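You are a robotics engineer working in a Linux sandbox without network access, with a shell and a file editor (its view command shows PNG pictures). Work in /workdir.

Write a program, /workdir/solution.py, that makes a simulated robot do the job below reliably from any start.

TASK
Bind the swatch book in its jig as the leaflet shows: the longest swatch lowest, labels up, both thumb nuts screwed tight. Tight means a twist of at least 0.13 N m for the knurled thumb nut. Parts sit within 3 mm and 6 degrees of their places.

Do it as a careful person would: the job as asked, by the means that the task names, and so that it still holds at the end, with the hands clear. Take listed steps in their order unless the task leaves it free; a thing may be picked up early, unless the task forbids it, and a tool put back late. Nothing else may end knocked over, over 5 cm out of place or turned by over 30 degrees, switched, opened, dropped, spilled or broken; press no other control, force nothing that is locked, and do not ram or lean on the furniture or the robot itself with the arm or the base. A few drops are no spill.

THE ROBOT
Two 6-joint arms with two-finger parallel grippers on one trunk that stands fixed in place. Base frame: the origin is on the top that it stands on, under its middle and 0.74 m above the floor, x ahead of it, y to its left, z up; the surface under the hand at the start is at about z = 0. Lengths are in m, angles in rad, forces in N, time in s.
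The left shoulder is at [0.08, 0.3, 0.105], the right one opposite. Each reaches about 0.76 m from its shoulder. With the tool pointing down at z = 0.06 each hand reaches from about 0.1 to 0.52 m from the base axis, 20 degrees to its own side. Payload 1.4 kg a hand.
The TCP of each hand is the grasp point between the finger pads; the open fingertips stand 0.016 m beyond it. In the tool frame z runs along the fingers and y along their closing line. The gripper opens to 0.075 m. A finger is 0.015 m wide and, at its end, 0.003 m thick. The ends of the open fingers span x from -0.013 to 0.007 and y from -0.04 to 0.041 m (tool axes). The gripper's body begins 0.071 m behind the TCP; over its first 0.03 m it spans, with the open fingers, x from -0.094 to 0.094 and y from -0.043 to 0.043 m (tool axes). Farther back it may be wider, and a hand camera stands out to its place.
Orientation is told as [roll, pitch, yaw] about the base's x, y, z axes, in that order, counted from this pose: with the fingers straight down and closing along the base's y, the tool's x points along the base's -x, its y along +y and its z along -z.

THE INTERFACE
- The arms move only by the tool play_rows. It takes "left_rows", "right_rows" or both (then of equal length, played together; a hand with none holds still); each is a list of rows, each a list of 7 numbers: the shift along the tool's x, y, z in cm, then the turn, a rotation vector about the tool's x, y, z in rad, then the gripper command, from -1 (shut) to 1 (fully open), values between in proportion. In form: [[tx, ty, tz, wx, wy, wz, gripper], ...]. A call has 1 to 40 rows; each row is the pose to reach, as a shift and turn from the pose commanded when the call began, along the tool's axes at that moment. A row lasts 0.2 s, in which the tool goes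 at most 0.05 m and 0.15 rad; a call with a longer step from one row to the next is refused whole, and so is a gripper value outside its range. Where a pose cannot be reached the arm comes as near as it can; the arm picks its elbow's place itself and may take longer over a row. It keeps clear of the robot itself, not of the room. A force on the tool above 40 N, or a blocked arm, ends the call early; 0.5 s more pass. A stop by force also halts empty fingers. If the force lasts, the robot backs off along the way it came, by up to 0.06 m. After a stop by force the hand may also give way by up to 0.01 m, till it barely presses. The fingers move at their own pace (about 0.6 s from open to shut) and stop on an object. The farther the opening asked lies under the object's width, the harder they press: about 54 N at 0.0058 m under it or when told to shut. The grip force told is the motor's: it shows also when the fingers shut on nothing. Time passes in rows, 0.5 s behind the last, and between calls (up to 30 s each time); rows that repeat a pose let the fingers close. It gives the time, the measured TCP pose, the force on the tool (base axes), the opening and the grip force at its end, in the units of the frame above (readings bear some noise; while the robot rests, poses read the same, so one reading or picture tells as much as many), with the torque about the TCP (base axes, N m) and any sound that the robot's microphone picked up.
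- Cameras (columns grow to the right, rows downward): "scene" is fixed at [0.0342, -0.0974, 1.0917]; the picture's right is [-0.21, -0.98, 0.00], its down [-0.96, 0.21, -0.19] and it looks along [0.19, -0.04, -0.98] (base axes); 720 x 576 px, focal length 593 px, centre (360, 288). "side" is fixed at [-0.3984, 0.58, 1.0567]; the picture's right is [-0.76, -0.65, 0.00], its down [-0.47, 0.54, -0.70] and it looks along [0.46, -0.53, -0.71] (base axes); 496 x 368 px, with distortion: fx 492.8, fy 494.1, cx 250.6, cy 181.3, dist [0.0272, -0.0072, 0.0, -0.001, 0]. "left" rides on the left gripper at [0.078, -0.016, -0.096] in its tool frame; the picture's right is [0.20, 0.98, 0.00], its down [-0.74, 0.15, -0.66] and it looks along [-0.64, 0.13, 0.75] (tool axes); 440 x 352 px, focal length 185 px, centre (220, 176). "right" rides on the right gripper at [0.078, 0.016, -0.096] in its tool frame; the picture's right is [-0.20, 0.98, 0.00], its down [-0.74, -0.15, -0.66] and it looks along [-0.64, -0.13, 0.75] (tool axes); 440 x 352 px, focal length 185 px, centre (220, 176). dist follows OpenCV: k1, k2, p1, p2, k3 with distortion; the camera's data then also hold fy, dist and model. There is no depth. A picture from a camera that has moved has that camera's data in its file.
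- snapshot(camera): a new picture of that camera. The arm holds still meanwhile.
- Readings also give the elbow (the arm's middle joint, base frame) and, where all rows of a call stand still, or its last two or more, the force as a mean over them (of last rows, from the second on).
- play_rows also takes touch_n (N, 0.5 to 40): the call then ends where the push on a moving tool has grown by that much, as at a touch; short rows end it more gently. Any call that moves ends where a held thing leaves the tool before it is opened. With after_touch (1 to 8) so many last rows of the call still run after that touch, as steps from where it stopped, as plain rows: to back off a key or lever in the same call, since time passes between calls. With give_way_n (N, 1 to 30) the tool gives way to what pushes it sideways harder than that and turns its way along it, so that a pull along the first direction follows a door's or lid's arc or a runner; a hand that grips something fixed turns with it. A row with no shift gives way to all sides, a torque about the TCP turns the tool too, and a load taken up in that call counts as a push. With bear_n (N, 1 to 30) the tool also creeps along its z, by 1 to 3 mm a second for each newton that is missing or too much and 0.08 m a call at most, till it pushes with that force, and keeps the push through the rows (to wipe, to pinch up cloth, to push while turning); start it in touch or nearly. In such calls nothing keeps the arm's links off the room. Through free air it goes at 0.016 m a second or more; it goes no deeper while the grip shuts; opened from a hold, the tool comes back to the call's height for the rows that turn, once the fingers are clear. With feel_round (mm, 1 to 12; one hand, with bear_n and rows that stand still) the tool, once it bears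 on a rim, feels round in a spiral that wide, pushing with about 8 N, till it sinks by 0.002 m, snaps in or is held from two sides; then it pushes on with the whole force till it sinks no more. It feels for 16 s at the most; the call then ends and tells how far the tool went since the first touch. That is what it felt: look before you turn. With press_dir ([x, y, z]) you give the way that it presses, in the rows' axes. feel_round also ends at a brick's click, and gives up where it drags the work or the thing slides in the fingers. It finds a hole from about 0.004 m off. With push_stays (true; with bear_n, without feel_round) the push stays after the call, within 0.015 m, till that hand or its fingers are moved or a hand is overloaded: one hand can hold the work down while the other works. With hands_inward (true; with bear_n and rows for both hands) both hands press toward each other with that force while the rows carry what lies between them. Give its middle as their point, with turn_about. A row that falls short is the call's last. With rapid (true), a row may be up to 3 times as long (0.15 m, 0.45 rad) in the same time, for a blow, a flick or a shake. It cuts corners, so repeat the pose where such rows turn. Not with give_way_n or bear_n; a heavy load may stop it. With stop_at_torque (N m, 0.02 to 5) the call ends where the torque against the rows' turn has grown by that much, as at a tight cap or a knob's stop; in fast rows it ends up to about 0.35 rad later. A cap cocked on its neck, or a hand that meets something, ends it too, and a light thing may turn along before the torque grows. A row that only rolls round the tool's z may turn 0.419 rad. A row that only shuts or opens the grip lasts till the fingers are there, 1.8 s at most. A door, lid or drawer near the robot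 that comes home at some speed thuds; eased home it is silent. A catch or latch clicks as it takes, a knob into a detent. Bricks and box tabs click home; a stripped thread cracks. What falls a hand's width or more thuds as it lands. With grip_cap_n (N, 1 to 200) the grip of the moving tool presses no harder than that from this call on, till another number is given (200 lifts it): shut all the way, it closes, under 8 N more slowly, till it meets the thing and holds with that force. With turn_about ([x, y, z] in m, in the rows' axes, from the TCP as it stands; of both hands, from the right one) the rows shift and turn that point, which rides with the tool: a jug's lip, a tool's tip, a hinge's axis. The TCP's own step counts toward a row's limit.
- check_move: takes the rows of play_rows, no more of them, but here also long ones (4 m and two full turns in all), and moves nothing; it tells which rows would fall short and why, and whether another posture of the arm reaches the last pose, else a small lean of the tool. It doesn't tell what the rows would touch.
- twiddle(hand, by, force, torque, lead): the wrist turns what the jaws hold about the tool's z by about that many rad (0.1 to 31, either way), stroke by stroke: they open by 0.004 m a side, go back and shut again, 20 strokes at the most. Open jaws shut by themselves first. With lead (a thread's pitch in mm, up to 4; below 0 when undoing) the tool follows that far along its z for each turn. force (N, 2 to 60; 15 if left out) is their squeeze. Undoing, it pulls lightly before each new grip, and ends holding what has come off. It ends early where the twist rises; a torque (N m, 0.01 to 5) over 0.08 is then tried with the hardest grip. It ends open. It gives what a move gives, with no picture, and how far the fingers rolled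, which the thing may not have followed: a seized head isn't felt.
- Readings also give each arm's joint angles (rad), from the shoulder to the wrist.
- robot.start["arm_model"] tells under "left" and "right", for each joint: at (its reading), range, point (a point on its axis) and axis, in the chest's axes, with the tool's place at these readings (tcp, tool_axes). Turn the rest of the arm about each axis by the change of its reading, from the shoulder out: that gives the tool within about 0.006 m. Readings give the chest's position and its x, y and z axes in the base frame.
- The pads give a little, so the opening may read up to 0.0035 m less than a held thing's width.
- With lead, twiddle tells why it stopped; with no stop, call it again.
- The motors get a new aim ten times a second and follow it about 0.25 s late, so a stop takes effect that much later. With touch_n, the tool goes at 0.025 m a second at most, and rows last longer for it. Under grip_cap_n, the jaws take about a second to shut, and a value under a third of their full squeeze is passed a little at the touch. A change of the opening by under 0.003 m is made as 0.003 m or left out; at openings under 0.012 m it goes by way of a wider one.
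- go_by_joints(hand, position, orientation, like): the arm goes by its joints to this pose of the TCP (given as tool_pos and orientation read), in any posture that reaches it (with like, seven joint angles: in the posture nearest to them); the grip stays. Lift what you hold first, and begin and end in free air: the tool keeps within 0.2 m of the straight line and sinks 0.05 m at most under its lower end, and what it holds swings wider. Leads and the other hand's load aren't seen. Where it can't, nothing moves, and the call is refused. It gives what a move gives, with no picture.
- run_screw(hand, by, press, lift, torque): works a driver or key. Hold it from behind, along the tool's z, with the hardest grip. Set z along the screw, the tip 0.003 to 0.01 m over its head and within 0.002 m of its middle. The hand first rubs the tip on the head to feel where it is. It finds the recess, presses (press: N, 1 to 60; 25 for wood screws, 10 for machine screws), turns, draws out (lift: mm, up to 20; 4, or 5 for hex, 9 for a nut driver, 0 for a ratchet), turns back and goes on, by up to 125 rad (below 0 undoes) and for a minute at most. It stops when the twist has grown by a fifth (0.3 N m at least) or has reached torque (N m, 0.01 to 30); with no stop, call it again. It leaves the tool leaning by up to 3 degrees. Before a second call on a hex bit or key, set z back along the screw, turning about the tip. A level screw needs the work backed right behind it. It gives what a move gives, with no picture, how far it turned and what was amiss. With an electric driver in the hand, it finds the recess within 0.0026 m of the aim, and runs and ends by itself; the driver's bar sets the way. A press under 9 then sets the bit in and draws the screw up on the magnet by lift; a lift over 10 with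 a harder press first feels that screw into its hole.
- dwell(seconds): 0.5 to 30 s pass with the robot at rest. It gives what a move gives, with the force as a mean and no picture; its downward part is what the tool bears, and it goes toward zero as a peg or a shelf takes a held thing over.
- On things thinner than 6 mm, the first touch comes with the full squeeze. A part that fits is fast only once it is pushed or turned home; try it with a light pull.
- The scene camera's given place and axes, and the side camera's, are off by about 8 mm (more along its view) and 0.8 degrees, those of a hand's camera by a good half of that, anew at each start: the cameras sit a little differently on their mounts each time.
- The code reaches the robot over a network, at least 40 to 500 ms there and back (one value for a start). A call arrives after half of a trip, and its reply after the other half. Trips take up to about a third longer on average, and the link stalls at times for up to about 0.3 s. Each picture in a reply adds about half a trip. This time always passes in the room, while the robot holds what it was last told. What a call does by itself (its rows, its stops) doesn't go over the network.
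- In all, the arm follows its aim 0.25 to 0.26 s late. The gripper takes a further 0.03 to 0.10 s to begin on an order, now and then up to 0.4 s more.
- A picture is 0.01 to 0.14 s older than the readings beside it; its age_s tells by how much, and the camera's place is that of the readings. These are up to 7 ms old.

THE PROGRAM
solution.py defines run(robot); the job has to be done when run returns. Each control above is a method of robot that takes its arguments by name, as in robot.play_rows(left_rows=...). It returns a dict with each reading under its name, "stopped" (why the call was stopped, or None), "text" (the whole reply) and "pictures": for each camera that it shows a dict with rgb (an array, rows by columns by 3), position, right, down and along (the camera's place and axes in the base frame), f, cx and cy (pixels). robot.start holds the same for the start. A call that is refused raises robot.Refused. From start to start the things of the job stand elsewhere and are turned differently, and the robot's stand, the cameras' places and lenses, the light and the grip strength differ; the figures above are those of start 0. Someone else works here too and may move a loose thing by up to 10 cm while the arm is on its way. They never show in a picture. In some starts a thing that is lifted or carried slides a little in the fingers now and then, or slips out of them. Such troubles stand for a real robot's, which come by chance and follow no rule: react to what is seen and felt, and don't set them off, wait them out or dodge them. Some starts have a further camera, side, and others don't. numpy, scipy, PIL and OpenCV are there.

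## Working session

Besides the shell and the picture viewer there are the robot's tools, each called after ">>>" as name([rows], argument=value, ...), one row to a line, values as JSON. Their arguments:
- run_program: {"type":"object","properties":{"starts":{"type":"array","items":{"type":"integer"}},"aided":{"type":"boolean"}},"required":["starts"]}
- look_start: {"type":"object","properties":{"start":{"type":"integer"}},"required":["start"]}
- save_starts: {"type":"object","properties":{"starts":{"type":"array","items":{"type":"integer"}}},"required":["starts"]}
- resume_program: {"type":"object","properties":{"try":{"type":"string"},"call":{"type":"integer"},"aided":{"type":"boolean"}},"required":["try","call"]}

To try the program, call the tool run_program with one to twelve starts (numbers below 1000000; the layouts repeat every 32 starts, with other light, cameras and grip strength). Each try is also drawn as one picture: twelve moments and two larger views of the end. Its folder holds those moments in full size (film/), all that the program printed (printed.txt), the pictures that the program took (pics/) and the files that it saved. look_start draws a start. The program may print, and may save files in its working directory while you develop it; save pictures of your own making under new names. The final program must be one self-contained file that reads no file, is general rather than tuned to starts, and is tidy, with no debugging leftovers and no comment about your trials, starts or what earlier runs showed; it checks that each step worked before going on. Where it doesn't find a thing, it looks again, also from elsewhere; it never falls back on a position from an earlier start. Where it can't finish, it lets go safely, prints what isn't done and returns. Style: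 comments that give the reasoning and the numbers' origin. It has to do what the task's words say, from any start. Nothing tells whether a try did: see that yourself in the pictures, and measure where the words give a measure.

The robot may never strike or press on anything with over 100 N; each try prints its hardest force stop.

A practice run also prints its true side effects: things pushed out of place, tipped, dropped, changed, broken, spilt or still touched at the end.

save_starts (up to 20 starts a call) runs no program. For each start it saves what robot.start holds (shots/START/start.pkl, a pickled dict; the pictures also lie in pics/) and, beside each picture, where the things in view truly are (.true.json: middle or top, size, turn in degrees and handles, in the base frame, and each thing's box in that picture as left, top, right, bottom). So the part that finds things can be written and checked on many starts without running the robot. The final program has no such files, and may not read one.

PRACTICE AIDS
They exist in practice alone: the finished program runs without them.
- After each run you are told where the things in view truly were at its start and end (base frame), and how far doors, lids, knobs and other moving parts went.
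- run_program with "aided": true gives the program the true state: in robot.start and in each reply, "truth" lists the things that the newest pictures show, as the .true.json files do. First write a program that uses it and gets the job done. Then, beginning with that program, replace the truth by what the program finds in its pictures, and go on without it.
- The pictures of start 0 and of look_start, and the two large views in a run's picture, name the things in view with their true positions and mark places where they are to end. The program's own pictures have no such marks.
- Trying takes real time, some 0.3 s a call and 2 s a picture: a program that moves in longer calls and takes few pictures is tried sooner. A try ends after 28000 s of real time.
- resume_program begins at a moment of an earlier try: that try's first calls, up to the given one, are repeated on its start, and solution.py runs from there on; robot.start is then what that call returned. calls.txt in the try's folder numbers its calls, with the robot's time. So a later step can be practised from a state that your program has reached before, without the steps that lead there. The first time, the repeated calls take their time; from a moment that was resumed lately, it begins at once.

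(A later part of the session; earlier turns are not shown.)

View /workdir/v/a.png

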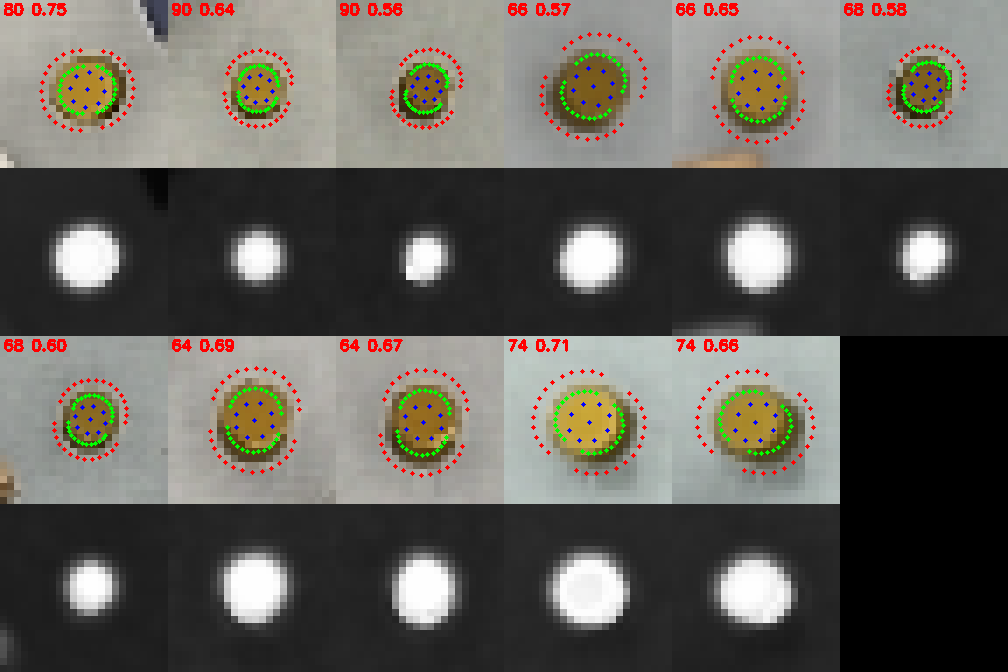

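```bash
cd /workdir; ls; wc -l src/*.py; cat src/parts.py
```

```text
build.py
crop.py
data.py
e1.py
e2.py
e3.py
mont.py
nn.py
o1.txt
o2.txt
old
ortho.py
pics
replay.py
runs
shots
show.py
sol_019.py
solution.py
src
src_019
start0
sub.py
t_enter.py
t_held.py
t_j.py
t_lag.py
t_leaf.py
t_leaf2.py
t_leaf3.py
t_lib.py
t_nut.py
t_nut2.py
t_nutcol.py
t_one.py
t_pin.py
t_plan.py
t_post.py
t_route.py
t_route2.py
t_scene.py
t_self.py
t_self2.py
t_self3.py
t_self4.py
t_strip.py
t_touch.py
v
vm.py
vw.py
x_fric.py
x_nut.py
x_nut2.py
x_self.py
zoom.py
   238 src/arm.py
   123 src/base.py
    75 src/belief.py
    66 src/collect.py
    55 src/dev.py
   249 src/eyes.py
   629 src/job.py
   379 src/parts.py
   121 src/room.py
   108 src/view.py
  2043 total


# ---------------------------------------------------------------------------------------------- parts
# A part's frame has its origin on its underside midway between the two holes, and x towards the binding end.
HOLES = np.array([[-22.5, 0.0], [22.5, 0.0]])
POST_TOP = 49.6
JIG_TOP, FENCE, PIN_TOP, REST_TOP = 10.0, 5.8, 10.0, 12.0
BOOK_IN_JIG = flat(41.5, 0, JIG_TOP)
WHITE, NAVY, WOOD = [(0.2, 0.01, 0.0)], [(-0.66, -0.03, -0.24)], [(-0.08, 0.19, 0.29)]
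BRASS = [(-0.58, 0.25, 0.97), (-0.15, 0.13, 0.75), (0.2, 0.0, 0.47)]


def box_rim(x0, x1, half, step):
    """Points round a rectangle, each with its outward normal: x, y, nx, ny."""
    corners = np.array([[x0, -half], [x1, -half], [x1, half], [x0, half], [x0, -half]], float)
    return np.vstack([line_rim(a, b, step) for a, b in zip(corners, corners[1:])])


def line_rim(a, b, step):
    length = np.linalg.norm(b - a)
    way = (b - a) / length
    at = np.linspace(2.5, length - 2.5, max(int(length / step), 3))
    return np.c_[a + at[:, None] * way, np.tile([way[1], -way[0]], (len(at), 1))]


def circle_rim(x, y, radius, count):
    a = np.arange(count) * 2 * pi / count
    return np.c_[x + radius * np.cos(a), y + radius * np.sin(a), np.cos(a), np.sin(a)]


def at_height(xy, z):
    return np.c_[np.asarray(xy, float)[:, :2], np.broadcast_to(z, len(xy))]


def grid(xs, ys):
    return np.array([(x, y) for x in xs for y in ys], float)


class Part:
    """A flat part with two holes. Subclasses change the outline and the marks."""

    two_ended, spin = True, 1.0

    def __init__(self, name, x0, x1, width, thick, colours, shade=0.28):
        self.name, self.x0, self.x1, self.half, self.thick = name, x0, x1, width / 2, thick
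        self.colours, self.shade = colours, shade
        # A part as grey as the table is told from it by its edges and holes alone.
        self.pale = colours[0][0] > -0.5 and np.abs(colours[0][1:]).max() < 0.1
        self.rim = box_rim(x0, x1, self.half, 4.0)
        self.bores, self.rings = [circle_rim(x, y, 3.6, 16) for x, y in HOLES], []
        self.face = grid(np.linspace(x0 + 20, x1 - 5, 8), np.array([-0.6, -0.3, 0.3, 0.6]) * self.half)
        self.spots = HOLES
        self.marks = []
        self.grips, self.reach_below = (0, -12, -30, -50), 1.5
        self.guides = at_height(HOLES, 0)

    def covers(self, T, points, room):
        """Which of the points lie over or under the part at the pose T."""
        x, y, _ = apply(inv(T), points).T
        return (x > self.x0 - room) & (x < self.x1 + room) & (np.abs(y) < self.half + room)

    def corners(self, top=None):
        xy = grid((self.x0, self.x1), (-self.half, self.half))
        return np.vstack([at_height(xy, 0), at_height(xy, top or self.thick)])

    def hulls(self):
        return [self.corners()]

    def probes(self, poses, gap):
        """Points just inside the rim, just outside it, and on the face: where the colours are read."""
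        rim = self.rim[::max(len(self.rim) // 36, 1)]
        return [at_height(xy, self.thick) for xy in (rim[:, :2] - gap * rim[:, 2:], rim[:, :2] + gap * rim[:, 2:], self.face)]

    def outline(self, eye):
        """Edge points, their directions and, where a side wall shows, the wall's upper edge."""
        def facing(rim):
            sight = eye[:2] - rim[:, :2]
            return (sight * rim[:, 2:]).sum(1) / np.hypot(*sight.T)

        # Seen at a slant a hole is a lens between its near upper and its far lower rim; the lens's corners are left out.
        walled = np.vstack([self.rim] + [(bore * [1, 1, -1, -1])[np.abs(facing(bore)) > 0.5] for bore in self.bores])
        rim = np.vstack([walled] + self.rings)
        upper = at_height(rim, self.thick)
        points = upper.copy()
        points[:len(walled)][facing(walled) > 0, 2] = 0
        return points, np.c_[-rim[:, 3], rim[:, 2], np.zeros(len(rim))], upper


class Swatch(Part):
    def __init__(self, name, length, colour, shade=0.28):
        super().__init__(name + ' swatch', 35.5 - length, 35.5, 54, 4, [colour], shade)
        self.marks = [(at_height(grid((self.x0 + 4, self.x0 + 10), (-20, -12, -4)), 4), WHITE)]


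class Header(Part):
    two_ended = False

    def __init__(self):
        super().__init__('header card', -35.5, 35.5, 56, 3, NAVY)
        self.grips = (0, -12, 12)
        self.face = np.vstack([grid(np.linspace(-12, 12, 5), (-6, 0, 6)), grid((-31, 31), np.linspace(-22, 22, 5))])


class Strip(Part):
    two_ended = False

    def __init__(self):
        super().__init__('binding strip', -34, 34, 18, 4, [(-0.1, 0.02, 0.0)], 0.5)
        self.grips = (0,)
        self.face = grid(np.linspace(-15, 15, 6), (-4, 0, 4))


class Posts(Part):
    """The board's brass posts, whose tips stay in sight when the swatches hide the board."""

    def __init__(self, foot):
        super().__init__('back board', -25, 25, 5, POST_TOP, BRASS)
        self.foot = foot

    def outline(self, eye):
        points, ways = [], []
        for x, y in HOLES:
            away = atan2(y - eye[1], x - eye[0])
            for a in (away + pi / 2, away - pi / 2):
                for z in np.linspace(self.foot + 3, POST_TOP - 1.5, 6):
                    points.append((x + 2.5 * cos(a), y + 2.5 * sin(a), z))
                    ways.append((0, 0, 1))
            for a in away + np.linspace(-0.7, 0.7, 4):
                points.append((x + 1.9 * cos(a), y + 1.9 * sin(a), POST_TOP))
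                ways.append((-sin(a), cos(a), 0))
        return np.array(points), np.array(ways, float), np.array(points)


class Board(Part):
    def __init__(self):
        super().__init__('back board', -142.5, 59.5, 60, 3.6, NAVY)
        self.spots = np.array([[49.5, 0.0]])
        self.bores = [circle_rim(*self.spots[0], 4.0, 16)]
        self.marks = [(at_height(HOLES, 46), BRASS)]
        self.grips, self.reach_below = (-40, -20, -60, -5, -78), 1.2
        self.guides = at_height(grid((-130, 49.5), (0,)), 0)

    def hulls(self):
        return [self.corners()] + [np.array([(x + dx, y + dy, z) for dx, dy in grid((-3, 3), (-3, 3)) for z in (0, POST_TOP)])
                                   for x, y in HOLES]

    def outline(self, eye):
        return [np.vstack(both) for both in zip(super().outline(eye), Posts(self.thick).outline(eye))]


class Nut(Part):
    # No picture tells how it is turned, so that angle is kept fixed.
    two_ended, spin = False, 0.001

    def __init__(self, name):
        # Under the hand its bright top mirrors the black gripper and turns brown.
        super().__init__(name, -9.85, 9.85, 19.7, 13, BRASS + [(-1.2, 0.24, 0.9), (-1.7, 0.25, 0.78)], 0.3)
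        self.rim, self.bores, self.spots = circle_rim(0, 0, 9.85, 28), [], np.zeros((0, 2))
        self.face = np.vstack([circle_rim(0, 0, 5.5, 8)[:, :2], [[0, 0]]])
        self.grips, self.reach_below, self.guides = (0,), -4.0, np.zeros((1, 3))

    def probes(self, poses, gap):
        # It is nearly as tall as it is wide: its outline runs along the near lower rim and the far upper one.
        eyes = -np.einsum('nji,nj->ni', poses[:, :3, :2], poses[:, :3, 3])
        up = np.sign(self.half - eyes @ self.rim[:, 2:].T)[..., None] * [0, 0, 1]
        return [at_height(self.rim[:, 2:] * (self.half + step), self.thick / 2) + up * (self.thick + step) / 2
                for step in (-gap, gap)] + [at_height(self.face, self.thick / 2)]

    def outline(self, eye):
        points, ways, _ = super().outline(eye)
        # Both rims are chamfered.
        points[:, 2] = np.clip(points[:, 2], 0.7, self.thick - 0.7)
        return points, ways, points


class Jig(Part):
    """Its frame has its origin under its middle, and x towards the pin."""

    two_ended = False

    def __init__(self):
        super().__init__('jig', -120.65, 120.65, 103.3, JIG_TOP, WOOD)
        self.spots = grid((-111.1, 111.1), (-45.2, 45.2))
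        self.bores, self.rings = [], [circle_rim(x, y, 4.2, 12) for x, y in self.spots]
        self.face = grid(np.linspace(-100, 100, 12), (-44, 44))


class Leaflet(Part):
    """An A3 sheet on a slant. Its frame has its origin on the middle of its lower edge, and x up the sheet."""

    two_ended = False
    SLANT = pose(rot_y(-radians(59.2)), (0, 0, 2))

    def __init__(self):
        super().__init__('leaflet', 0, 297, 420, 0.5, WHITE)
        self.bores, self.spots = [], np.zeros((0, 2))
        self.face = self.rim[:, :2] - 4 * self.rim[:, 2:]


class Fingers:
    """The outline of the two fingers in the tool's frame."""

    # x, distance outwards from the pad, z: from the far foot of the pad over the tip to the back of the finger.
    LINE = np.array([[-44.6, 1.6, -29.8], [-6.1, -0.4, 13.6], [6.6, 0.1, 15.8],
                     [6.6, 3.0, 14.4], [6.9, 7.5, -12.2], [7.0, 21.4, -45.8]])
    HULL = np.vstack([LINE, [[-70, 0, -58], [8, -0.5, -60], [8, 25, -54], [8, 23, -75]]])

    def __init__(self, opening):
        self.opening = opening

    def both(self, points):
        return [points * [1, side, 1] + [0, side * self.opening / 2, 0] for side in (1, -1)]

    def outline(self, eye=None):
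        points, ways = [], []
        for line, side in zip(self.both(self.LINE), (1, -1)):
            for a, b, count in zip(line, line[1:], (14, 3, 1, 6, 12)):
                points.append(a + np.linspace(0, 1, count + 2)[1:-1, None] * (b - a))
                ways.append(np.tile(side * (b - a) / np.linalg.norm(b - a), (count, 1)))
        return np.vstack(points), np.vstack(ways), np.vstack(points)


SWATCHES = [Swatch('black', 172, (-0.87, 0.02, -0.04)), Swatch('blue', 160, (-0.42, -0.26, -0.52)),
            Swatch('green', 148, (-0.58, -0.53, 0.35)), Swatch('red', 136, (-0.58, 0.94, -0.1)),
            Swatch('orange', 124, (-0.35, 0.53, 0.6)), Swatch('yellow', 112, (-0.25, 0.14, 0.97)),
            Swatch('pink', 100, (0.02, 0.35, -0.16)), Swatch('white', 88, WHITE[0], 0.2)]
BOARD, POSTS, HEADER, STRIP, JIG, LEAFLET = Board(), Posts(0), Header(), Strip(), Jig(), Leaflet()
NUTS = [Nut('first thumb nut'), Nut('second thumb nut')]
STACK = SWATCHES + [HEADER, STRIP]
# Strong colours are found first and then left out, so that they can't be taken for the dull ones.
SEARCH_ORDER = SWATCHES[1:7] + [BOARD, SWATCHES[0], SWATCHES[7], HEADER, STRIP] + NUTS


# ---------------------------------------------------------------------------------------------- finding
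def score(view, part, poses, gap=3.0):
    """How well the part fits the picture at each pose (camera frame): 0 to 1."""
    def seen(points):
        turned = np.einsum('nij,kj->nki' if points.ndim == 2 else 'nij,nkj->nki', poses[:, :3, :3], points, optimize=True)
        uv = view.pixel(turned + poses[:, None, :3, 3])
        return uv, view.shows(uv)

    def contrast(a, b):
        d = ((lookup(view.tints, a) - lookup(view.tints, b)) ** 2).sum(-1)
        return d / (d + 0.1 ** 2)

    def mean(values, ok, doubt, unseen):
        return ((values * ok).sum(1) + doubt * unseen) / (ok.sum(1) + doubt)

    like = view.likeness(part.colours, part.shade)
    (inner, ok_inner), (outer, ok_outer), (face, ok_face) = map(seen, part.probes(poses, gap))
    edge = lookup(like, inner) * contrast(inner, outer)
    if not part.pale:
        edge *= 1 - 0.7 * lookup(like, outer)
    total = 0.55 * mean(edge, ok_inner & ok_outer, 0.15 * edge.shape[1], 0.2)
    total += 0.25 * mean(lookup(like, face), ok_face, 1, 0.2)
    weight = 0.8
    if len(part.spots):
        spot, ok_spot = seen(at_height(part.spots, part.thick))
        beside = [contrast(spot, seen(at_height(part.spots + way, part.thick))[0]) for way in ([-7, 0], [0, -6], [0, 6])]
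        share = 0.35 if part.pale else 0.15
        total += share * mean(np.min(beside, axis=0), ok_spot, 0.2, 0.4)
        weight += share
    for points, colour in part.marks:
        mark, ok_mark = seen(points)
        total += 0.12 * mean(lookup(view.likeness(colour, 0.45), mark), ok_mark, 0.2, 0.4)
        weight += 0.12
    return total / weight


def shaken(poses, steps):
    """Poses moved by steps along and about their own axes."""
    D = np.tile(np.eye(4), (len(steps), 1, 1))
    D[:, :3, :3] = Rotation.from_rotvec(steps[:, 3:]).as_matrix()
    D[:, :3, 3] = steps[:, :3]
    return poses @ D


def climb(view, part, poses, spread, rounds=12, tries=40):
    """Improves each pose by ever smaller random steps; returns scores and poses, best first."""
    rng = np.random.default_rng(0)
    for k in range(rounds):
        steps = rng.normal(size=(len(poses), tries, 6)) * spread * 0.8 ** k * rng.uniform(0.2, 1, (len(poses), tries, 1))
        steps[:, 0] = 0
        trial = shaken(np.repeat(poses, tries, 0), steps.reshape(-1, 6))
        scores = score(view, part, trial, 4.0 if k < rounds // 3 else 2.5).reshape(len(poses), tries)
        poses = trial[scores.argmax(1) + tries * np.arange(len(poses))]
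    order = np.argsort(-scores.max(1))
    return scores.max(1)[order], poses[order]


def search(view, camera, part, z, around=None, radius=None, yaws=None, loose=False):
    """Looks for a part lying at about height z; returns (score, pose in the base frame) of the best places."""
    step = 4.0 if part.half < 12 else 7.0
    if around is None:
        middles = grid(np.arange(-40, 760, step), np.arange(-800, 800, step))
    else:
        middles = grid(np.arange(-radius, radius + 1, step), np.arange(-radius, radius + 1, step))
        middles = middles[np.hypot(*middles.T) <= radius] + around[:2]
    to_camera = inv(camera)
    # A place is worth a try if the colour there is right, or if it is out of sight and the rest may show.
    ring = middles[:, None] + circle_rim(0, 0, 0.5 * part.half, 6)[:, :2]
    uv = view.pixel(apply(to_camera, np.dstack([ring, np.full(ring.shape[:2], z + part.thick)])))
    ok = view.shows(uv)
    keep = (np.where(ok, lookup(view.likeness(part.colours, part.shade), uv), 0.5 * (around is not None)).mean(1) > 0.3)
    if part.pale:
        keep &= np.where(ok, lookup(view.busy(), uv), 1).mean(1) > 0.5
    middles = middles[keep]
    if yaws is None:
        yaws = [0.0] if isinstance(part, Nut) else np.arange(0, pi, min(0.26, 16 / (part.x1 - part.x0)))
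        ends = (0, pi) if part.two_ended else (0,)
    else:
        ends = (0,)
    if not len(middles):
        return []
    from_middle = flat(-(part.x0 + part.x1) / 2, 0, 0)
    scores, turns = np.zeros(len(middles)), np.zeros(len(middles))
    for yaw in yaws:
        for first in range(0, len(middles), 4000):
            some = slice(first, first + 4000)
            poses = np.tile(flat(0, 0, z, yaw), (len(middles[some]), 1, 1))
            poses[:, :2, 3] = middles[some]
            trial = score(view, part, to_camera @ poses @ from_middle, step * 0.7)
            turns[some] = np.where(trial > scores[some], yaw, turns[some])
            scores[some] = np.maximum(trial, scores[some])
    starts = []
    while len(starts) < 14 * len(ends) and scores.max() > 0.1:
        k = scores.argmax()
        starts += [to_camera @ flat(*middles[k], z, turns[k] + end) @ from_middle for end in ends]
        scores[np.hypot(*(middles - middles[k]).T) < 1.6 * step] = 0
    if not starts:
        return []
    tilt = 0.1 if loose else 0.0
    scores, poses = climb(view, part, np.array(starts), np.array([5, 5, 60 * tilt, tilt, tilt, 0.1 * (len(part.spots) > 0)]))
    return [(s, camera @ T) for s, T in zip(scores, poses)]


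class Fit:
    """Moves the pose T (camera frame) till the shape's outline lies on the picture's edges.

    It holds the pose, the information H and the gradient g that the edges give there, and how well they agree."""

    def __init__(self, view, shape, T, prior, covariance, reaches=(4, 3, 2, 1.5)):
        self.agree = 0.0
        # A seventh unknown is how far blur and sharpening shift every edge to its bright side: about 0.2 px.
        stiffness = np.pad(np.linalg.inv(covariance), (0, 1))
        bias = 0.0
        for reach in reaches:
            points, ways, upper = shape.outline(inv(T)[:3, 3])
            X = apply(T, points)
            uv = view.pixel(X)
            ok = view.shows(uv) & (X[:, 2] > 20)
            if ok.sum() < 10:
                return
            points, uv = points[ok], uv[ok]
            tangent = view.pixel(X[ok] + 0.1 * ways[ok] @ T[:3, :3].T) - uv
            normal = tangent[:, ::-1] * [-1, 1] / (np.linalg.norm(tangent, axis=1, keepdims=True) + 1e-9)
            offset, strength, bright = find_edges(view, uv, normal, reach)
            # A side wall a pixel or two wide blurs into the edge, and a faint edge is noisy.
            wall = np.abs(((view.pixel(apply(T, upper[ok])) - uv) * normal).sum(1))
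            sigma = np.sqrt(0.25 ** 2 + (0.5 * np.minimum(wall, 2)) ** 2 + (5 / (strength + 1e-3)) ** 2)
            found = uv + offset[:, None] * normal
            for _ in range(3):
                X = apply(T, points)
                miss = ((view.pixel(X) - found) * normal).sum(1) + bias * bright
                pull = normal * view.focal / X[:, 2:]
                pull = np.c_[pull, -(pull * X[:, :2]).sum(1) / X[:, 2]]
                J = np.c_[pull, np.cross(X - T[:3, 3], pull), bright]
                weight = 1 / sigma ** 2 / (1 + (miss / (sigma * reach / 1.5)) ** 2) ** 2
                H, g = J.T @ (J * weight[:, None]), -J.T @ (weight * miss)
                H[6, 6] += 0.2 ** -2
                g[6] -= bias * 0.2 ** -2
                step = np.linalg.solve(H + stiffness, g + stiffness @ np.r_[difference(prior, T), 0])
                T, bias, g = moved(T, step[:6]), bias + step[6], g - H @ step
        self.T, self.H, self.g = T, H[:6, :6] - np.outer(H[6, :6], H[6, :6]) / H[6, 6], g[:6] - H[6, :6] * g[6] / H[6, 6]
        # Edges along and across the part are counted apart: a card slid lengthwise still fits its long sides.
        good = (np.abs(miss) < 0.4 + 1.2 * np.minimum(sigma, 1)) & (strength > 8)
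        shares = np.c_[ways[ok, 1] ** 2, 1 - ways[ok, 1] ** 2]
        self.agree = ((good @ shares + 3 * good.mean()) / (shares.sum(0) + 3)).min()
        view.trace.append((shape, view.pixel(apply(T, points)), good, miss, bias, points))  # dev
```

```bash
cd /workdir; cat src/base.py src/view.py; cat t_scene.py
```

```text
from contextlib import suppress
from math import acos, asin, atan2, cos, hypot, pi, radians, sin

import cv2
import numpy as np
from scipy.spatial.transform import Rotation


def rot_x(a):
    c, s = cos(a), sin(a)
    return np.array([[1, 0, 0], [0, c, -s], [0, s, c]])


def rot_y(a):
    c, s = cos(a), sin(a)
    return np.array([[c, 0, s], [0, 1, 0], [-s, 0, c]])


def rot_z(a):
    c, s = cos(a), sin(a)
    return np.array([[c, -s, 0], [s, c, 0], [0, 0, 1]])


def rot(vector):
    return cv2.Rodrigues(np.asarray(vector, float))[0]


def rotvec(R):
    return Rotation.from_matrix(R).as_rotvec()


def pose(R=None, p=(0, 0, 0)):
    T = np.eye(4)
    if R is not None:
        T[:3, :3] = R
    T[:3, 3] = p
    return T


def flat(x, y, z, yaw=0.0):
    return pose(rot_z(yaw), (x, y, z))


def inv(T):
    return pose(T[:3, :3].T, -T[:3, :3].T @ T[:3, 3])


def apply(T, points):
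    return np.asarray(points, float) @ T[:3, :3].T + T[:3, 3]


def moved(T, d):
    """T shifted by d[:3] and turned about its own origin by d[3:], both in the outer axes."""
    return pose(rot(d[3:]) @ T[:3, :3], T[:3, 3] + d[:3])


def raised(T, dz):
    return pose(T[:3, :3], T[:3, 3] + [0, 0, dz])


def difference(A, B):
    """The d for which moved(B, d) is A."""
    return np.r_[A[:3, 3] - B[:3, 3], rotvec(A[:3, :3] @ B[:3, :3].T)]


def yaw_of(T):
    return atan2(T[1, 0], T[0, 0])


def wrap(a):
    return (a + pi) % (2 * pi) - pi


DOWN = np.diag([-1.0, 1.0, -1.0])
FLANGE = np.array([[0, 0, 1.0], [0, 1, 0], [-1, 0, 0]])
UPPER, FORE, BEND, LINK = 264.0, hypot(245, 60), atan2(60, 245), 74.0
TCP = np.array([44.0, 0.0, 166.3])
LOW = np.array([-2.58, -1.536, -1.536, -1.536, -1.536, -2.059])
HIGH = np.array([2.58, 2.059, 1.483, 1.536, 1.536, 2.059])


def chain(side, q):
    """Axis and place of each joint, and the tool's pose."""
    R = rot_z(q[0])
    axes, places = [R[:, 2], R[:, 1], R[:, 1], R[:, 1]], [np.array([60.0, 300.0 * side, 105.0])]
    places.append(places[-1] + 20 * R[:, 0])
    R = R @ rot_y(q[1])
    places.append(places[-1] + UPPER * R[:, 2])
    R = R @ rot_y(q[2])
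    places.append(places[-1] + R @ [245.0, 0.0, 60.0])
    R = R @ rot_y(q[3])
    places += [places[-1] + LINK * R[:, 0]] * 2
    axes.append(R[:, 2])
    R = R @ rot_z(q[4]) @ rot_x(q[5])
    axes.append(R[:, 0])
    R = R @ FLANGE
    return np.array(axes), np.array(places), pose(R, places[-1] + R @ TCP)


def forward(side, q):
    return chain(side, q)[2]


def inverse(side, T):
    """Joint angles for a tool pose, elbow up, ranges not checked; None if it is too far."""
    R = T[:3, :3]
    w = T[:3, 3] - R @ TCP - [60, 300 * side, 105]
    q0 = atan2(w[1], w[0])
    L = rot_z(-q0) @ R @ FLANGE.T
    pitch = atan2(-L[2, 0], L[0, 0])
    r, z = hypot(w[0], w[1]) - 20 - LINK * cos(pitch), w[2] + LINK * sin(pitch)
    d = hypot(r, z)
    if not 50 < d < UPPER + FORE - 1:
        return None
    up = atan2(z, r) + acos((UPPER ** 2 + d * d - FORE ** 2) / (2 * UPPER * d))
    q1 = pi / 2 - up
    q2 = BEND - atan2(z - UPPER * sin(up), r - UPPER * cos(up)) - q1
    return np.array([q0, q1, q2, pitch - q1 - q2, asin(np.clip(L[1, 0], -1, 1)), atan2(-L[1, 2], L[1, 1])])


def margin(q):
    """How far the joints are from the ends of their ranges."""
    return -1.0 if q is None else min((q - LOW).min(), (HIGH - q).min())


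class View:
    """A picture with its camera, as an ideal pinhole."""

    def __init__(self, picture, greys):
        self.focal = np.array([picture['f'], picture.get('fy') or picture['f']])
        self.centre = np.array([picture['cx'], picture['cy']]) - 0.5
        self.rgb = np.asarray(picture['rgb'], np.float32)
        self.hidden = np.zeros(self.rgb.shape[:2], np.uint8)
        if np.any(picture.get('dist')):
            K = np.array([[self.focal[0], 0, self.centre[0]], [0, self.focal[1], self.centre[1]], [0, 0, 1]])
            lens = np.array(picture['dist'], float)
            self.rgb = cv2.undistort(self.rgb, K, lens)
            self.hidden = (cv2.undistort(self.hidden + 255, K, lens) < 255).astype(np.uint8)
        self.hidden[:3] = self.hidden[-3:] = self.hidden[:, :3] = self.hidden[:, -3:] = 1
        axes = np.array([picture['right'], picture['down'], picture['along']]).T
        self.T = pose(Rotation.from_matrix(axes).as_matrix(), 1e3 * np.array(picture['position']))
        # The grey table fills most of the mid-bright, nearly colourless pixels: it is the white balance.
        pixels = self.rgb[::3, ::3].reshape(-1, 3)
        grey = (pixels.min(1) > 0.68 * pixels.max(1)) & (pixels.max(1) > 95)
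        if grey.mean() > 0.1 or not greys:
            greys.append(np.median(pixels[grey] if grey.any() else pixels, axis=0))
        # Tints: brightness, red against green and green against blue, as logarithms taken against the table.
        logs = np.log(cv2.GaussianBlur(self.rgb, (0, 0), 0.6) / np.median(greys, axis=0) + 0.08)
        self.tints = (logs @ np.array([[1 / 3, 1, 0], [1 / 3, -1, 1], [1 / 3, 0, -1]])).astype(np.float32)
        self.maps = {}
        self.trace = []  # dev

    def pixel(self, points):
        """Where points in the camera's frame show."""
        return points[..., :2] / np.maximum(points[..., 2:], 1.0) * self.focal + self.centre

    def shows(self, uv):
        h, w = self.hidden.shape
        return self.hidden[np.clip(uv[..., 1], 0, h - 1).astype(int), np.clip(uv[..., 0], 0, w - 1).astype(int)] == 0

    def sample(self, uv):
        return lookup(self.rgb, uv)

    def likeness(self, colours, shade):
        """Per pixel, near 1 for one of these tints. Shade and sheen thin a colour, so strong ones get more room."""
        key = (*colours, shade)
        if key not in self.maps:
            distance = np.inf
            for mean in np.array(colours, np.float32):
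                spread = np.array([shade, 0.05 + 0.17 * abs(mean[1:]).max(), 0.06 + 0.2 * abs(mean[2])], np.float32)
                distance = np.minimum(distance, (((self.tints - mean) / spread) ** 2).sum(2))
            self.maps[key] = 1 / (1 + (distance / 4) ** 2)
        return self.maps[key]

    def busy(self):
        """Per pixel, 1 within about 25 mm of a change of tint and 0 on the bare table."""
        if 'busy' not in self.maps:
            size = 2 * int(25 * self.focal[0] / max(self.T[2, 3], 100)) + 1
            window = np.ones((size, size), np.uint8)
            self.maps['busy'] = ((cv2.dilate(self.tints, window) - cv2.erode(self.tints, window)).max(2) > 0.2).astype(np.float32)
        return self.maps['busy']

    def hide(self, T, points, grow=2):
        """Marks what a convex thing at the pose T (camera frame) covers."""
        X = apply(T, points)
        if X[:, 2].max() < 10:
            return
        # Corners behind the lens are drawn forward along the thing till they are in front of it.
        front, behind = X[X[:, 2] >= 10], X[X[:, 2] < 10]
        cuts = [a + (b - a) * (a[2] - 10) / (a[2] - b[2]) for a in front for b in behind]
        hull = cv2.convexHull(np.round(self.pixel(np.array([*front, *cuts]))).astype(np.int32))
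        cv2.fillConvexPoly(self.hidden, hull, 1)
        cv2.polylines(self.hidden, [hull], True, 1, 2 * grow + 1)


def lookup(image, uv):
    """Bilinear samples of an image, for an array of places of any shape."""
    places = np.asarray(uv, np.float32).reshape(-1, 2)
    count = len(places)
    places = np.resize(places, (count // 1024 + 1, 1024, 2))
    values = cv2.remap(image, places, None, cv2.INTER_LINEAR, borderMode=cv2.BORDER_REPLICATE)
    return values.reshape((-1,) + image.shape[2:])[:count].reshape(np.shape(uv)[:-1] + image.shape[2:])


def find_edges(view, uv, normal, reach):
    """Offset of the colour step next to each point, along its normal, its strength and its bright side."""
    steps = np.arange(-reach - 2.5, reach + 2.6, 0.5)
    line = uv[:, None] + steps[:, None] * normal[:, None]
    along = normal[:, None, ::-1] * [-0.7, 0.7]
    profile = (view.sample(line - along) + view.sample(line) + view.sample(line + along)) / 3
    slope = np.linalg.norm(profile[:, 4:] - profile[:, :-4], axis=2)
    peak = (slope[:, 1:-1] >= slope[:, :-2]) & (slope[:, 1:-1] >= slope[:, 2:])
    # Among clear steps the nearest one wins, so that a stronger step further off does not capture the point.
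    merit = peak * slope[:, 1:-1] / (slope[:, 1:-1] + 40) * np.exp(-0.5 * (steps[3:-3] / reach) ** 2)
    rows, best = np.arange(len(uv)), merit.argmax(1)
    strength = slope[rows, best + 1] * (merit.max(1) > 0)
    # Lenses blur in linear light, so the step's middle is found there.
    window = np.clip(best[:, None] + np.arange(-2, 9), 0, len(steps) - 1)
    light = (profile[rows[:, None], window] / 255) ** 2.2
    before, after = light[:, :2].mean(1), light[:, -2:].mean(1)
    level = (light * ((after - before) / (after + before + 0.004) ** 2)[:, None]).sum(2)
    rise = level[:, 2:] - level[:, :-2]
    rise = np.maximum(rise - 0.35 * rise.max(1, keepdims=True), 0) + 1e-12
    bright = np.tanh(4 * (after - before).sum(1) / (after + before + 0.004).sum(1))
    return (rise * steps[window][:, 1:-1]).sum(1) / rise.sum(1), strength, bright


def nominal_mount(side):
    along = np.array([-0.6428, 0.1332 * side, 0.7544])
    right = np.array([along[1], -along[0], 0]) / hypot(*along[:2])
    return pose(Rotation.from_matrix(np.array([right, np.cross(along, right), along]).T).as_matrix(), (78.2, -16.2 * side, -96.5))
from t_lib import *
import pickle as pk
class R:
    Refused=Exception
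    def __init__(s,start): s.start=start
for d in sorted(glob.glob('runs/'+sys.argv[1]+'_*')):
    L=load(d); n=next(i+1 for i,c in enumerate(L['calls']) if c[0]=='snapshot' and c[1]['camera']=='scene')
    k=n-2
    while L['calls'][k][0]=='snapshot': k-=1
    J=Job(R(L['calls'][k][2])); w=J.world; v=View(picture(L,n),[]); NOTES.clear(); w.find_jig(v)
    for hull in robot_hulls(J.arms): v.hide(inv(J.belief['scene']), hull)
    for p in SEARCH_ORDER: w.find_in_scene(v,p,False,0.75)
    tr=[np.array(t['centre'][:2])*1e3 for t in L['calls'][n-1][2]['truth'] if 'nut' in t['name']]
    print(d[-2:],'missing',[p.name for p in SEARCH_ORDER if p not in w.lying],'alikes',[p.name[:6] for p,_ in w.misses],[t.split('nut ')[1][:4] for _,_,t in NOTES if 'nut' in t],[round(min(np.linalg.norm(J.belief[p.name][:2,3]-t) for t in tr)) for p in NUTS if p in w.lying],flush=True)
```

```bash
cd /workdir; cat src/belief.py src/arm.py
```

```text
# ---------------------------------------------------------------------------------------------- estimation
class Belief:
    """One Kalman filter over all that is uncertain: the arms' errors, the cameras' places and the parts' poses.

    Entries are poses (errors as in moved) or plain vectors. As they share one covariance, a close look at one
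    part also corrects the arm, the scene camera and every part that only the scene camera has seen."""

    def __init__(self):
        self.mean, self.place, self.P = {}, {}, np.zeros((0, 0))

    def __getitem__(self, name):
        return self.mean[name]

    def restart(self, name, mean, sigma):
        if name not in self.place:
            self.place[name] = np.arange(len(self.P), len(self.P) + len(sigma))
            self.P = np.pad(self.P, (0, len(sigma)))
        self.mean[name] = mean
        self.loosen(name, sigma, 0.0)

    def loosen(self, name, sigma, keep=1.0):
        at = self.place[name]
        self.P[at] *= np.reshape(keep, (-1, 1))
        self.P[:, at] *= keep
        self.P[at, at] += np.square(sigma)

    @staticmethod
    def _changed(mean, error):
        return moved(mean, error) if mean.ndim == 2 else mean + error

    def _slope(self, predict, names):
        value, columns = predict(), []
        for name in names:
            mean = self.mean[name]
            for step in 1e-4 * np.eye(len(self.place[name])):
                self.mean[name] = self._changed(mean, step)
                other = predict()
                turn = other[:3, :3] @ value[:3, :3].T
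                columns.append([*(other[:3, 3] - value[:3, 3]), *((turn - turn.T)[[2, 0, 1], [1, 2, 0]] / 2)])
            self.mean[name] = mean
        return value, np.array(columns).T / 1e-4, np.concatenate([self.place[name] for name in names])

    def spread(self, predict, names):
        """The pose that predict() makes of the named entries, and its covariance."""
        value, J, at = self._slope(predict, names)
        return value, J @ self.P[np.ix_(at, at)] @ J.T

    def learn(self, predict, names, fit, gate=35):
        """Takes in that predict() was measured by the fit, unless its chi squared is beyond the gate."""
        noise = np.linalg.inv(fit.H + np.diag(sigmas(300, 300, 3, 3) ** -2.0))
        # Neighbouring edge points share their errors, so the fit is trusted less than it claims.
        seen, extra, noise = fit.T, noise @ fit.g, 2 * noise + np.diag(sigmas(0.12, 0.2, 0.002, 0.0015) ** 2)
        before, error = dict(self.mean), np.zeros(len(self.P))
        for _ in range(3):
            value, J, at = self._slope(predict, names)
            innovation = difference(seen, value) + extra + J @ error[at]
            inverse_s = np.linalg.inv(J @ self.P[np.ix_(at, at)] @ J.T + noise)
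            gain = self.P[:, at] @ J.T @ inverse_s
            error = gain @ innovation
            self.mean = {name: self._changed(mean, error[self.place[name]]) for name, mean in before.items()}
            if np.abs(extra - innovation)[3:].max() < 0.015:
                break
        self.surprise = innovation @ inverse_s @ innovation  # dev
        if innovation @ inverse_s @ innovation > gate:
            self.mean = before
            return False
        self.P -= gain @ J @ self.P[at]
        self.P = (self.P + self.P.T) / 2
        return True


def sigmas(xy, z, tilt, yaw):
    return np.array([xy, xy, z, tilt, tilt, yaw])


# ---------------------------------------------------------------------------------------------- the arms
class Trouble(Exception):
    """A step went wrong in a way that another try may mend."""


SHOULDER = np.eye(6)[1]


def gravity(axes, places, T):
    """Weight's torque on each joint in N m, from rough link masses: it only has to vary as the true one does."""
    middles = np.array([(places[1] + places[2]) / 2, (places[2] + places[3]) / 2, (places[3] + places[4]) / 2,
                        places[4] + 20 * T[:3, 2], places[4] + T[:3, :3] @ [10, 0, 80]])
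    carried = np.triu(np.ones((6, 5)), -1) * [1.4, 1.0, 0.45, 0.4, 0.7]
    lever = carried @ middles - carried.sum(1, keepdims=True) * places
    return 9.81e-3 * (axes[:, 1] * lever[:, 0] - axes[:, 0] * lever[:, 1])


class Arm:
    """One arm, moved joint by joint, with what is known of its friction and of the errors in its readings."""

    JITTER = np.array([0.5, 0.5, 0.6, 0.7, 0.8, 1.2]) * 1e-3

    def __init__(self, robot, belief, name):
        self.robot, self.belief, self.name = robot, belief, name
        self.side = 1 if name == 'left' else -1
        self.names = self.errors, self.jitter, self.mount = [name + what for what in (' arm', ' jitter', ' camera')]
        # Six errors of the arm's foot, then for each joint its zero, its give under load and half its backlash.
        belief.restart(self.errors, np.r_[np.zeros(18), np.full(6, -0.002)], np.r_[
            5, 5, 5, 0.007, 0.007, 0.001, 0.02, 0.02, 0.02, 0.03, 0.03, 0.06,
            1e-5, 0.001, 0.002, 0.01, 0.01, 0.01, np.full(6, 0.0015)])
        belief.restart(self.jitter, np.zeros(6), self.JITTER)
        belief.restart(self.mount, nominal_mount(self.side), sigmas(4.5, 4.5, 0.006, 0.006))
        # How far each joint's aim has to lead it, downwards and upwards, before friction lets it move.
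        self.band = np.outer((-1, 1), (0.009, 0.017, 0.015, 0.02, 0.02, 0.018))
        self.kick = np.full((2, 6), 0.03)
        self.lean, self.greys, self.grip = np.zeros(6), [], 1.0
        self.q, self.aim, self.held, self.parked = None, None, None, False
        self.read(robot.start)

    def read(self, reply):
        # The joints read to 0.5 mrad, the tool's pose to 0.1 mm and 0.9 mrad: least squares takes the best of both.
        r, side = reply[self.name + '_joint angles'], self.side
        q = np.array([-side * r[0], r[1], r[3] - pi / 2, r[4], side * (r[5] - pi / 2), -side * r[6]])
        turn = Rotation.from_euler('xyz', reply[self.name + '_orientation']).as_matrix()
        axes, places, T = chain(side, q)
        scale = 1 / sigmas(0.1, 0.1, 0.0009, 0.0009)
        J = np.c_[np.cross(axes, T[:3, 3] - places), axes] * scale
        off = difference(pose(turn @ DOWN, 1e3 * np.array(reply[self.name + '_tool_pos'])), T) * scale
        q = q + np.linalg.solve(J @ J.T + np.eye(6) / 0.0005 ** 2, J @ off)
        if self.q is not None:
            self.lean = self.lean_at(q)
            step = np.abs(q - self.q)
            keep = np.exp(-step.max() / 0.15 - step / 0.05)
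            self.belief.mean[self.jitter] = self.belief[self.jitter] * keep
            self.belief.loosen(self.jitter, self.JITTER * np.sqrt(1 - keep ** 2), keep)
        self.q, self.reply, self.opening = q, reply, 1e3 * reply[self.name + '_opening']

    def backlash(self):
        return np.clip(-self.belief[self.errors][18:], 0.001, 0.006)

    def lean_at(self, q):
        """On which flank of its backlash each joint lies (-1 to 1) after a move to q."""
        return np.clip(self.lean + (q - self.q) / self.backlash(), -1, 1)

    def tool(self, q=None, lean=None):
        """Where the tool truly is at these joint readings."""
        q = self.q if q is None else q
        lean = self.lean if lean is None else lean
        errors = self.belief[self.errors]
        give = errors[12:18] * gravity(*chain(self.side, q))
        T = forward(self.side, q + errors[6:12] + give + errors[18:] * lean + self.belief[self.jitter])
        foot = flat(60, 300 * self.side, 0)
        return moved(foot, errors[:6]) @ inv(foot) @ T

    def camera(self):
        return self.tool() @ self.belief[self.mount]

    def solve(self, T, rounds=3):
        """The joint readings at which the tool is truly at T, or None."""
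        ideal = inverse(self.side, T)
        if ideal is None:
            return None
        q = ideal - self.belief[self.errors][6:12]
        for _ in range(rounds):
            now = inverse(self.side, self.tool(q))
            if now is None:
                return None
            q = q + ideal - now
        return q

    def sunk(self, q, depth):
        """q with the shoulder alone turned so that the fingertips go down by depth."""
        for _ in range(4):
            _, places, T = chain(self.side, q)
            lever = (apply(T, [0, 0, 15]) - places[1])[:2] @ [cos(q[0]), sin(q[0])]
            q = q + SHOULDER * depth / 4 / max(lever, 60)
        return q

    def doubt(self, q):
        """Standard deviation of the tool's height at q."""
        return self.belief.spread(lambda: self.tool(q), [self.errors])[1][2, 2] ** 0.5

    def unsure(self):
        """Three standard deviations of the wrist's zeros: a pose planned now may need that much more range."""
        return 3 * np.sqrt(np.diag(self.belief.P)[self.belief.place[self.errors][9:11]].max())

    def play(self, aims, **options):
        """Plays aims for the joints as rows; tells whether the robot took them all in full."""
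        whole = True
        for first in range(0, len(aims), 40):
            some = [np.clip(aim, LOW + 0.005, HIGH - 0.005) for aim in aims[first:first + 40]]
            steps = [inv(forward(self.side, self.aim)) @ forward(self.side, aim) for aim in some]
            rows = [[*(D[:3, 3] / 10).tolist(), *rotvec(D[:3, :3]).tolist(), self.grip] for D in steps]
            try:
                reply = self.robot.play_rows(**{self.name + '_rows': rows}, **options)
            except self.robot.Refused as refusal:
                raise Trouble(f'the {self.name} arm refused a move: {refusal}') from None
            self.read(reply)
            self.aim = some[-1]
            if reply['stopped'] or 'out of reach' in reply['text']:
                whole, short = False, np.abs(self.aim - self.q).max()
                note('SHORT', self.name, short, reply['text'][:150], level=0)  # dev
                self.anchor()
                if reply['stopped'] or short > 0.15:
                    raise Trouble(f'the {self.name} arm was stopped: {reply["stopped"] or "out of reach"}')
        return whole

    def anchor(self):
        """Rows count from the commanded pose, which no reading tells: a move by joints to a known pose fixes it."""
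        self.aim = self.q
        T = forward(self.side, self.q)
        with suppress(self.robot.Refused):
            self.read(self.robot.go_by_joints(
                hand=self.name, position=(T[:3, 3] / 1e3).tolist(), like=list(self.reply[self.name + '_joint angles']),
                orientation=Rotation.from_matrix(T[:3, :3] @ DOWN).as_euler('xyz').tolist()))

    def go(self, q, pace=1.0, touching=False, middle=None):
        """Moves all joints evenly to the readings q, or in a bow through the readings middle.

        Each aim leads by the joint's friction, so that the joint gets there."""
        before = self.q
        way = np.sign(q - before) * (np.abs(q - before) > 0.001)
        lead = np.select([way < 0, way > 0], self.band, self.band.mean(0))
        first, last = before + 0.8 * lead + 0.2 * self.band.mean(0), np.where(way, q, before) + lead
        bow = 0 if middle is None else middle - (before + q) / 2
        whole = self.play(self.ramp(self.aim, first, 1.5) + self.ramp(first, last, pace, bow) + [last])
        note('   go', (q - before) * 1e3, 'miss', (self.q - q) * 1e3, 'lead', lead * 1e3, level=2)  # dev
        # After a wide swing the joints coast, and where they stop tells little.
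        if whole and not touching and np.abs(q - before).max() < 0.8:
            self.learn_friction(self.q - before, way)

    def learn_friction(self, came, asked):
        """A joint that has moved, asked or not, rests at the end of its band; one that stuck has not yet got there."""
        lag, way = self.aim - self.q, np.where(np.abs(came) > 0.005, np.sign(came), asked)
        for joint in np.flatnonzero(way):
            end, band = int(way[joint] > 0), self.band[:, joint]
            band[end] += (0.7 if came[joint] * way[joint] > 0.0015 else 1.0) * (np.clip(lag[joint], -0.05, 0.05) - band[end])
            band[1 - end] = band[end] - way[joint] * np.clip(band[1] - band[0], 0.012, 0.075)

    def follow(self, path):
        """Plays a path of readings, a row each. Each aim leads in the way that its joint is going just then."""
        lead = self.band.mean(0) + np.diff(self.band, axis=0) / 2 * np.tanh(np.gradient(path, axis=0) / 0.0005)
        self.play(self.ramp(self.aim, path[0] + lead[0], 1.5) + list((path + lead)[1:]))

    def nudge(self, step):
        """Turns joints by a few mrad. Under a steady aim they stick and then jump by 7 to 10 mrad, but a kick of one
        row from the middle of the friction band moves them by 0.45 of what it has beyond a threshold."""
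        before, way, end = self.q, np.sign(step), ((step > 0).astype(int), np.arange(6))
        rest = before + self.band.mean(0)
        if self.play([rest, rest + way * (self.kick[end] + np.abs(step) / 0.45), rest]):
            self.learn_friction((self.q - before) * (way == 0), np.zeros(6))
        short = np.abs(step) - (self.q - before) * way
        note('   nudge', step[3:] * 1e3, 'came', (self.q - before) * 1e3, 'kick', self.kick[end][3:] * 1e3, level=2)  # dev
        self.kick[end] = np.clip(self.kick[end] + np.abs(way) * np.clip(1.4 * short, -0.008, 0.008), 0.01, 0.06)

    def wiggle(self):
        """Rolls the wrist to and fro, by 0.025 rad where nothing hinders it, while the arm bears down as it does."""
        rest = np.r_[self.aim[:5], self.q[5] + self.band[:, 5].mean()]
        swing = np.eye(6)[5] * (0.025 + np.diff(self.band[:, 5]) / 2)
        self.play([rest + share * swing for share in (0.6, 1, 1, 0, -0.6, -1, -1, 0, 0.6, 0.6, 0)])

    def ramp(self, a, b, pace, bow=0):
        """Aims from a to b that start and end softly; at pace 1.5 the fastest row is just inside 50 mm and 0.15 rad."""
        poses = [forward(self.side, q) for q in np.linspace(a, b, 9)]
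        steps = np.array([difference(A, B) for A, B in zip(poses, poses[1:])])
        size = 8 * max(np.linalg.norm(steps[:, :3], axis=1).max() / 30, np.linalg.norm(steps[:, 3:], axis=1).max() / 0.09)
        count = int(size * pi / 2 / pace) + 1
        shares = (1 - np.cos(pi * np.arange(1, count + 1) / count)) / 2
        return [a + (b - a) * share + 4 * bow * share * (1 - share) for share in shares]

    def open(self, width):
        self.grip = float(np.clip(width / 37.5 - 1, -1, 1))
        self.play([self.aim] * 2)

    def shut(self, force):
        self.grip = -1.0
        self.play([self.aim] * 4, grip_cap_n=force)

    def polar(self, bearing, radius, z, pitch):
        q = inverse(self.side, pose(rot_y(pitch) @ DOWN, (60 + radius, 300 * self.side, z)))
        return np.r_[bearing, q[1:]]

    def tucked(self, bearing):
        """Drawn in over its foot, the arm can swing round inside the table's edges and above all that lies on it."""
        return self.polar(bearing, 190, 160, -0.1)

    def view(self):
        """A new picture from the hand, with the fingers and the gripper's body marked as hidden."""
        view = View(self.robot.snapshot(camera=self.name)['pictures'][self.name], self.greys)
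        T = inv(self.belief[self.mount])
        for hull in Fingers(self.opening).both(Fingers.HULL):
            view.hide(T, hull)
        view.hidden[int(view.pixel(apply(T, [7, 0, -58]))[1]):] = 1
        keep_view(view)  # dev
        return view

    def find_fingers(self):
        """The fingers' outline tells where the camera sits on the hand."""
        view = View(self.robot.snapshot(camera=self.name)['pictures'][self.name], self.greys)
        fingers = Fingers(self.opening)

        def predict():
            return inv(self.belief[self.mount])

        T, S = self.belief.spread(predict, [self.mount])
        points, ways, _ = fingers.outline()
        X = apply(T, points)
        tangent = view.pixel(X + 0.1 * ways @ T[:3, :3].T) - view.pixel(X)
        normal = 2.5 * tangent[:, ::-1] * [-1, 1] / np.linalg.norm(tangent, axis=1, keepdims=True)
        shifts = np.mgrid[-14:15:1.4, -14:15:1.4, -16:17:2.0].reshape(3, -1).T
        uv = view.pixel(X + shifts[:, None])
        dark = view.likeness([(-0.9, 0, 0)], 0.4)
        shift = shifts[np.abs((lookup(dark, uv + normal) - lookup(dark, uv - normal)).sum(1)).argmax()]
        fit = Fit(view, fingers, moved(T, np.r_[shift, 0, 0, 0]), T, S)
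        keep_view(view); note('fingers', self.name, fit.agree)  # dev
        return fit.agree > 0.7 and self.belief.learn(predict, [self.mount], fit)
```

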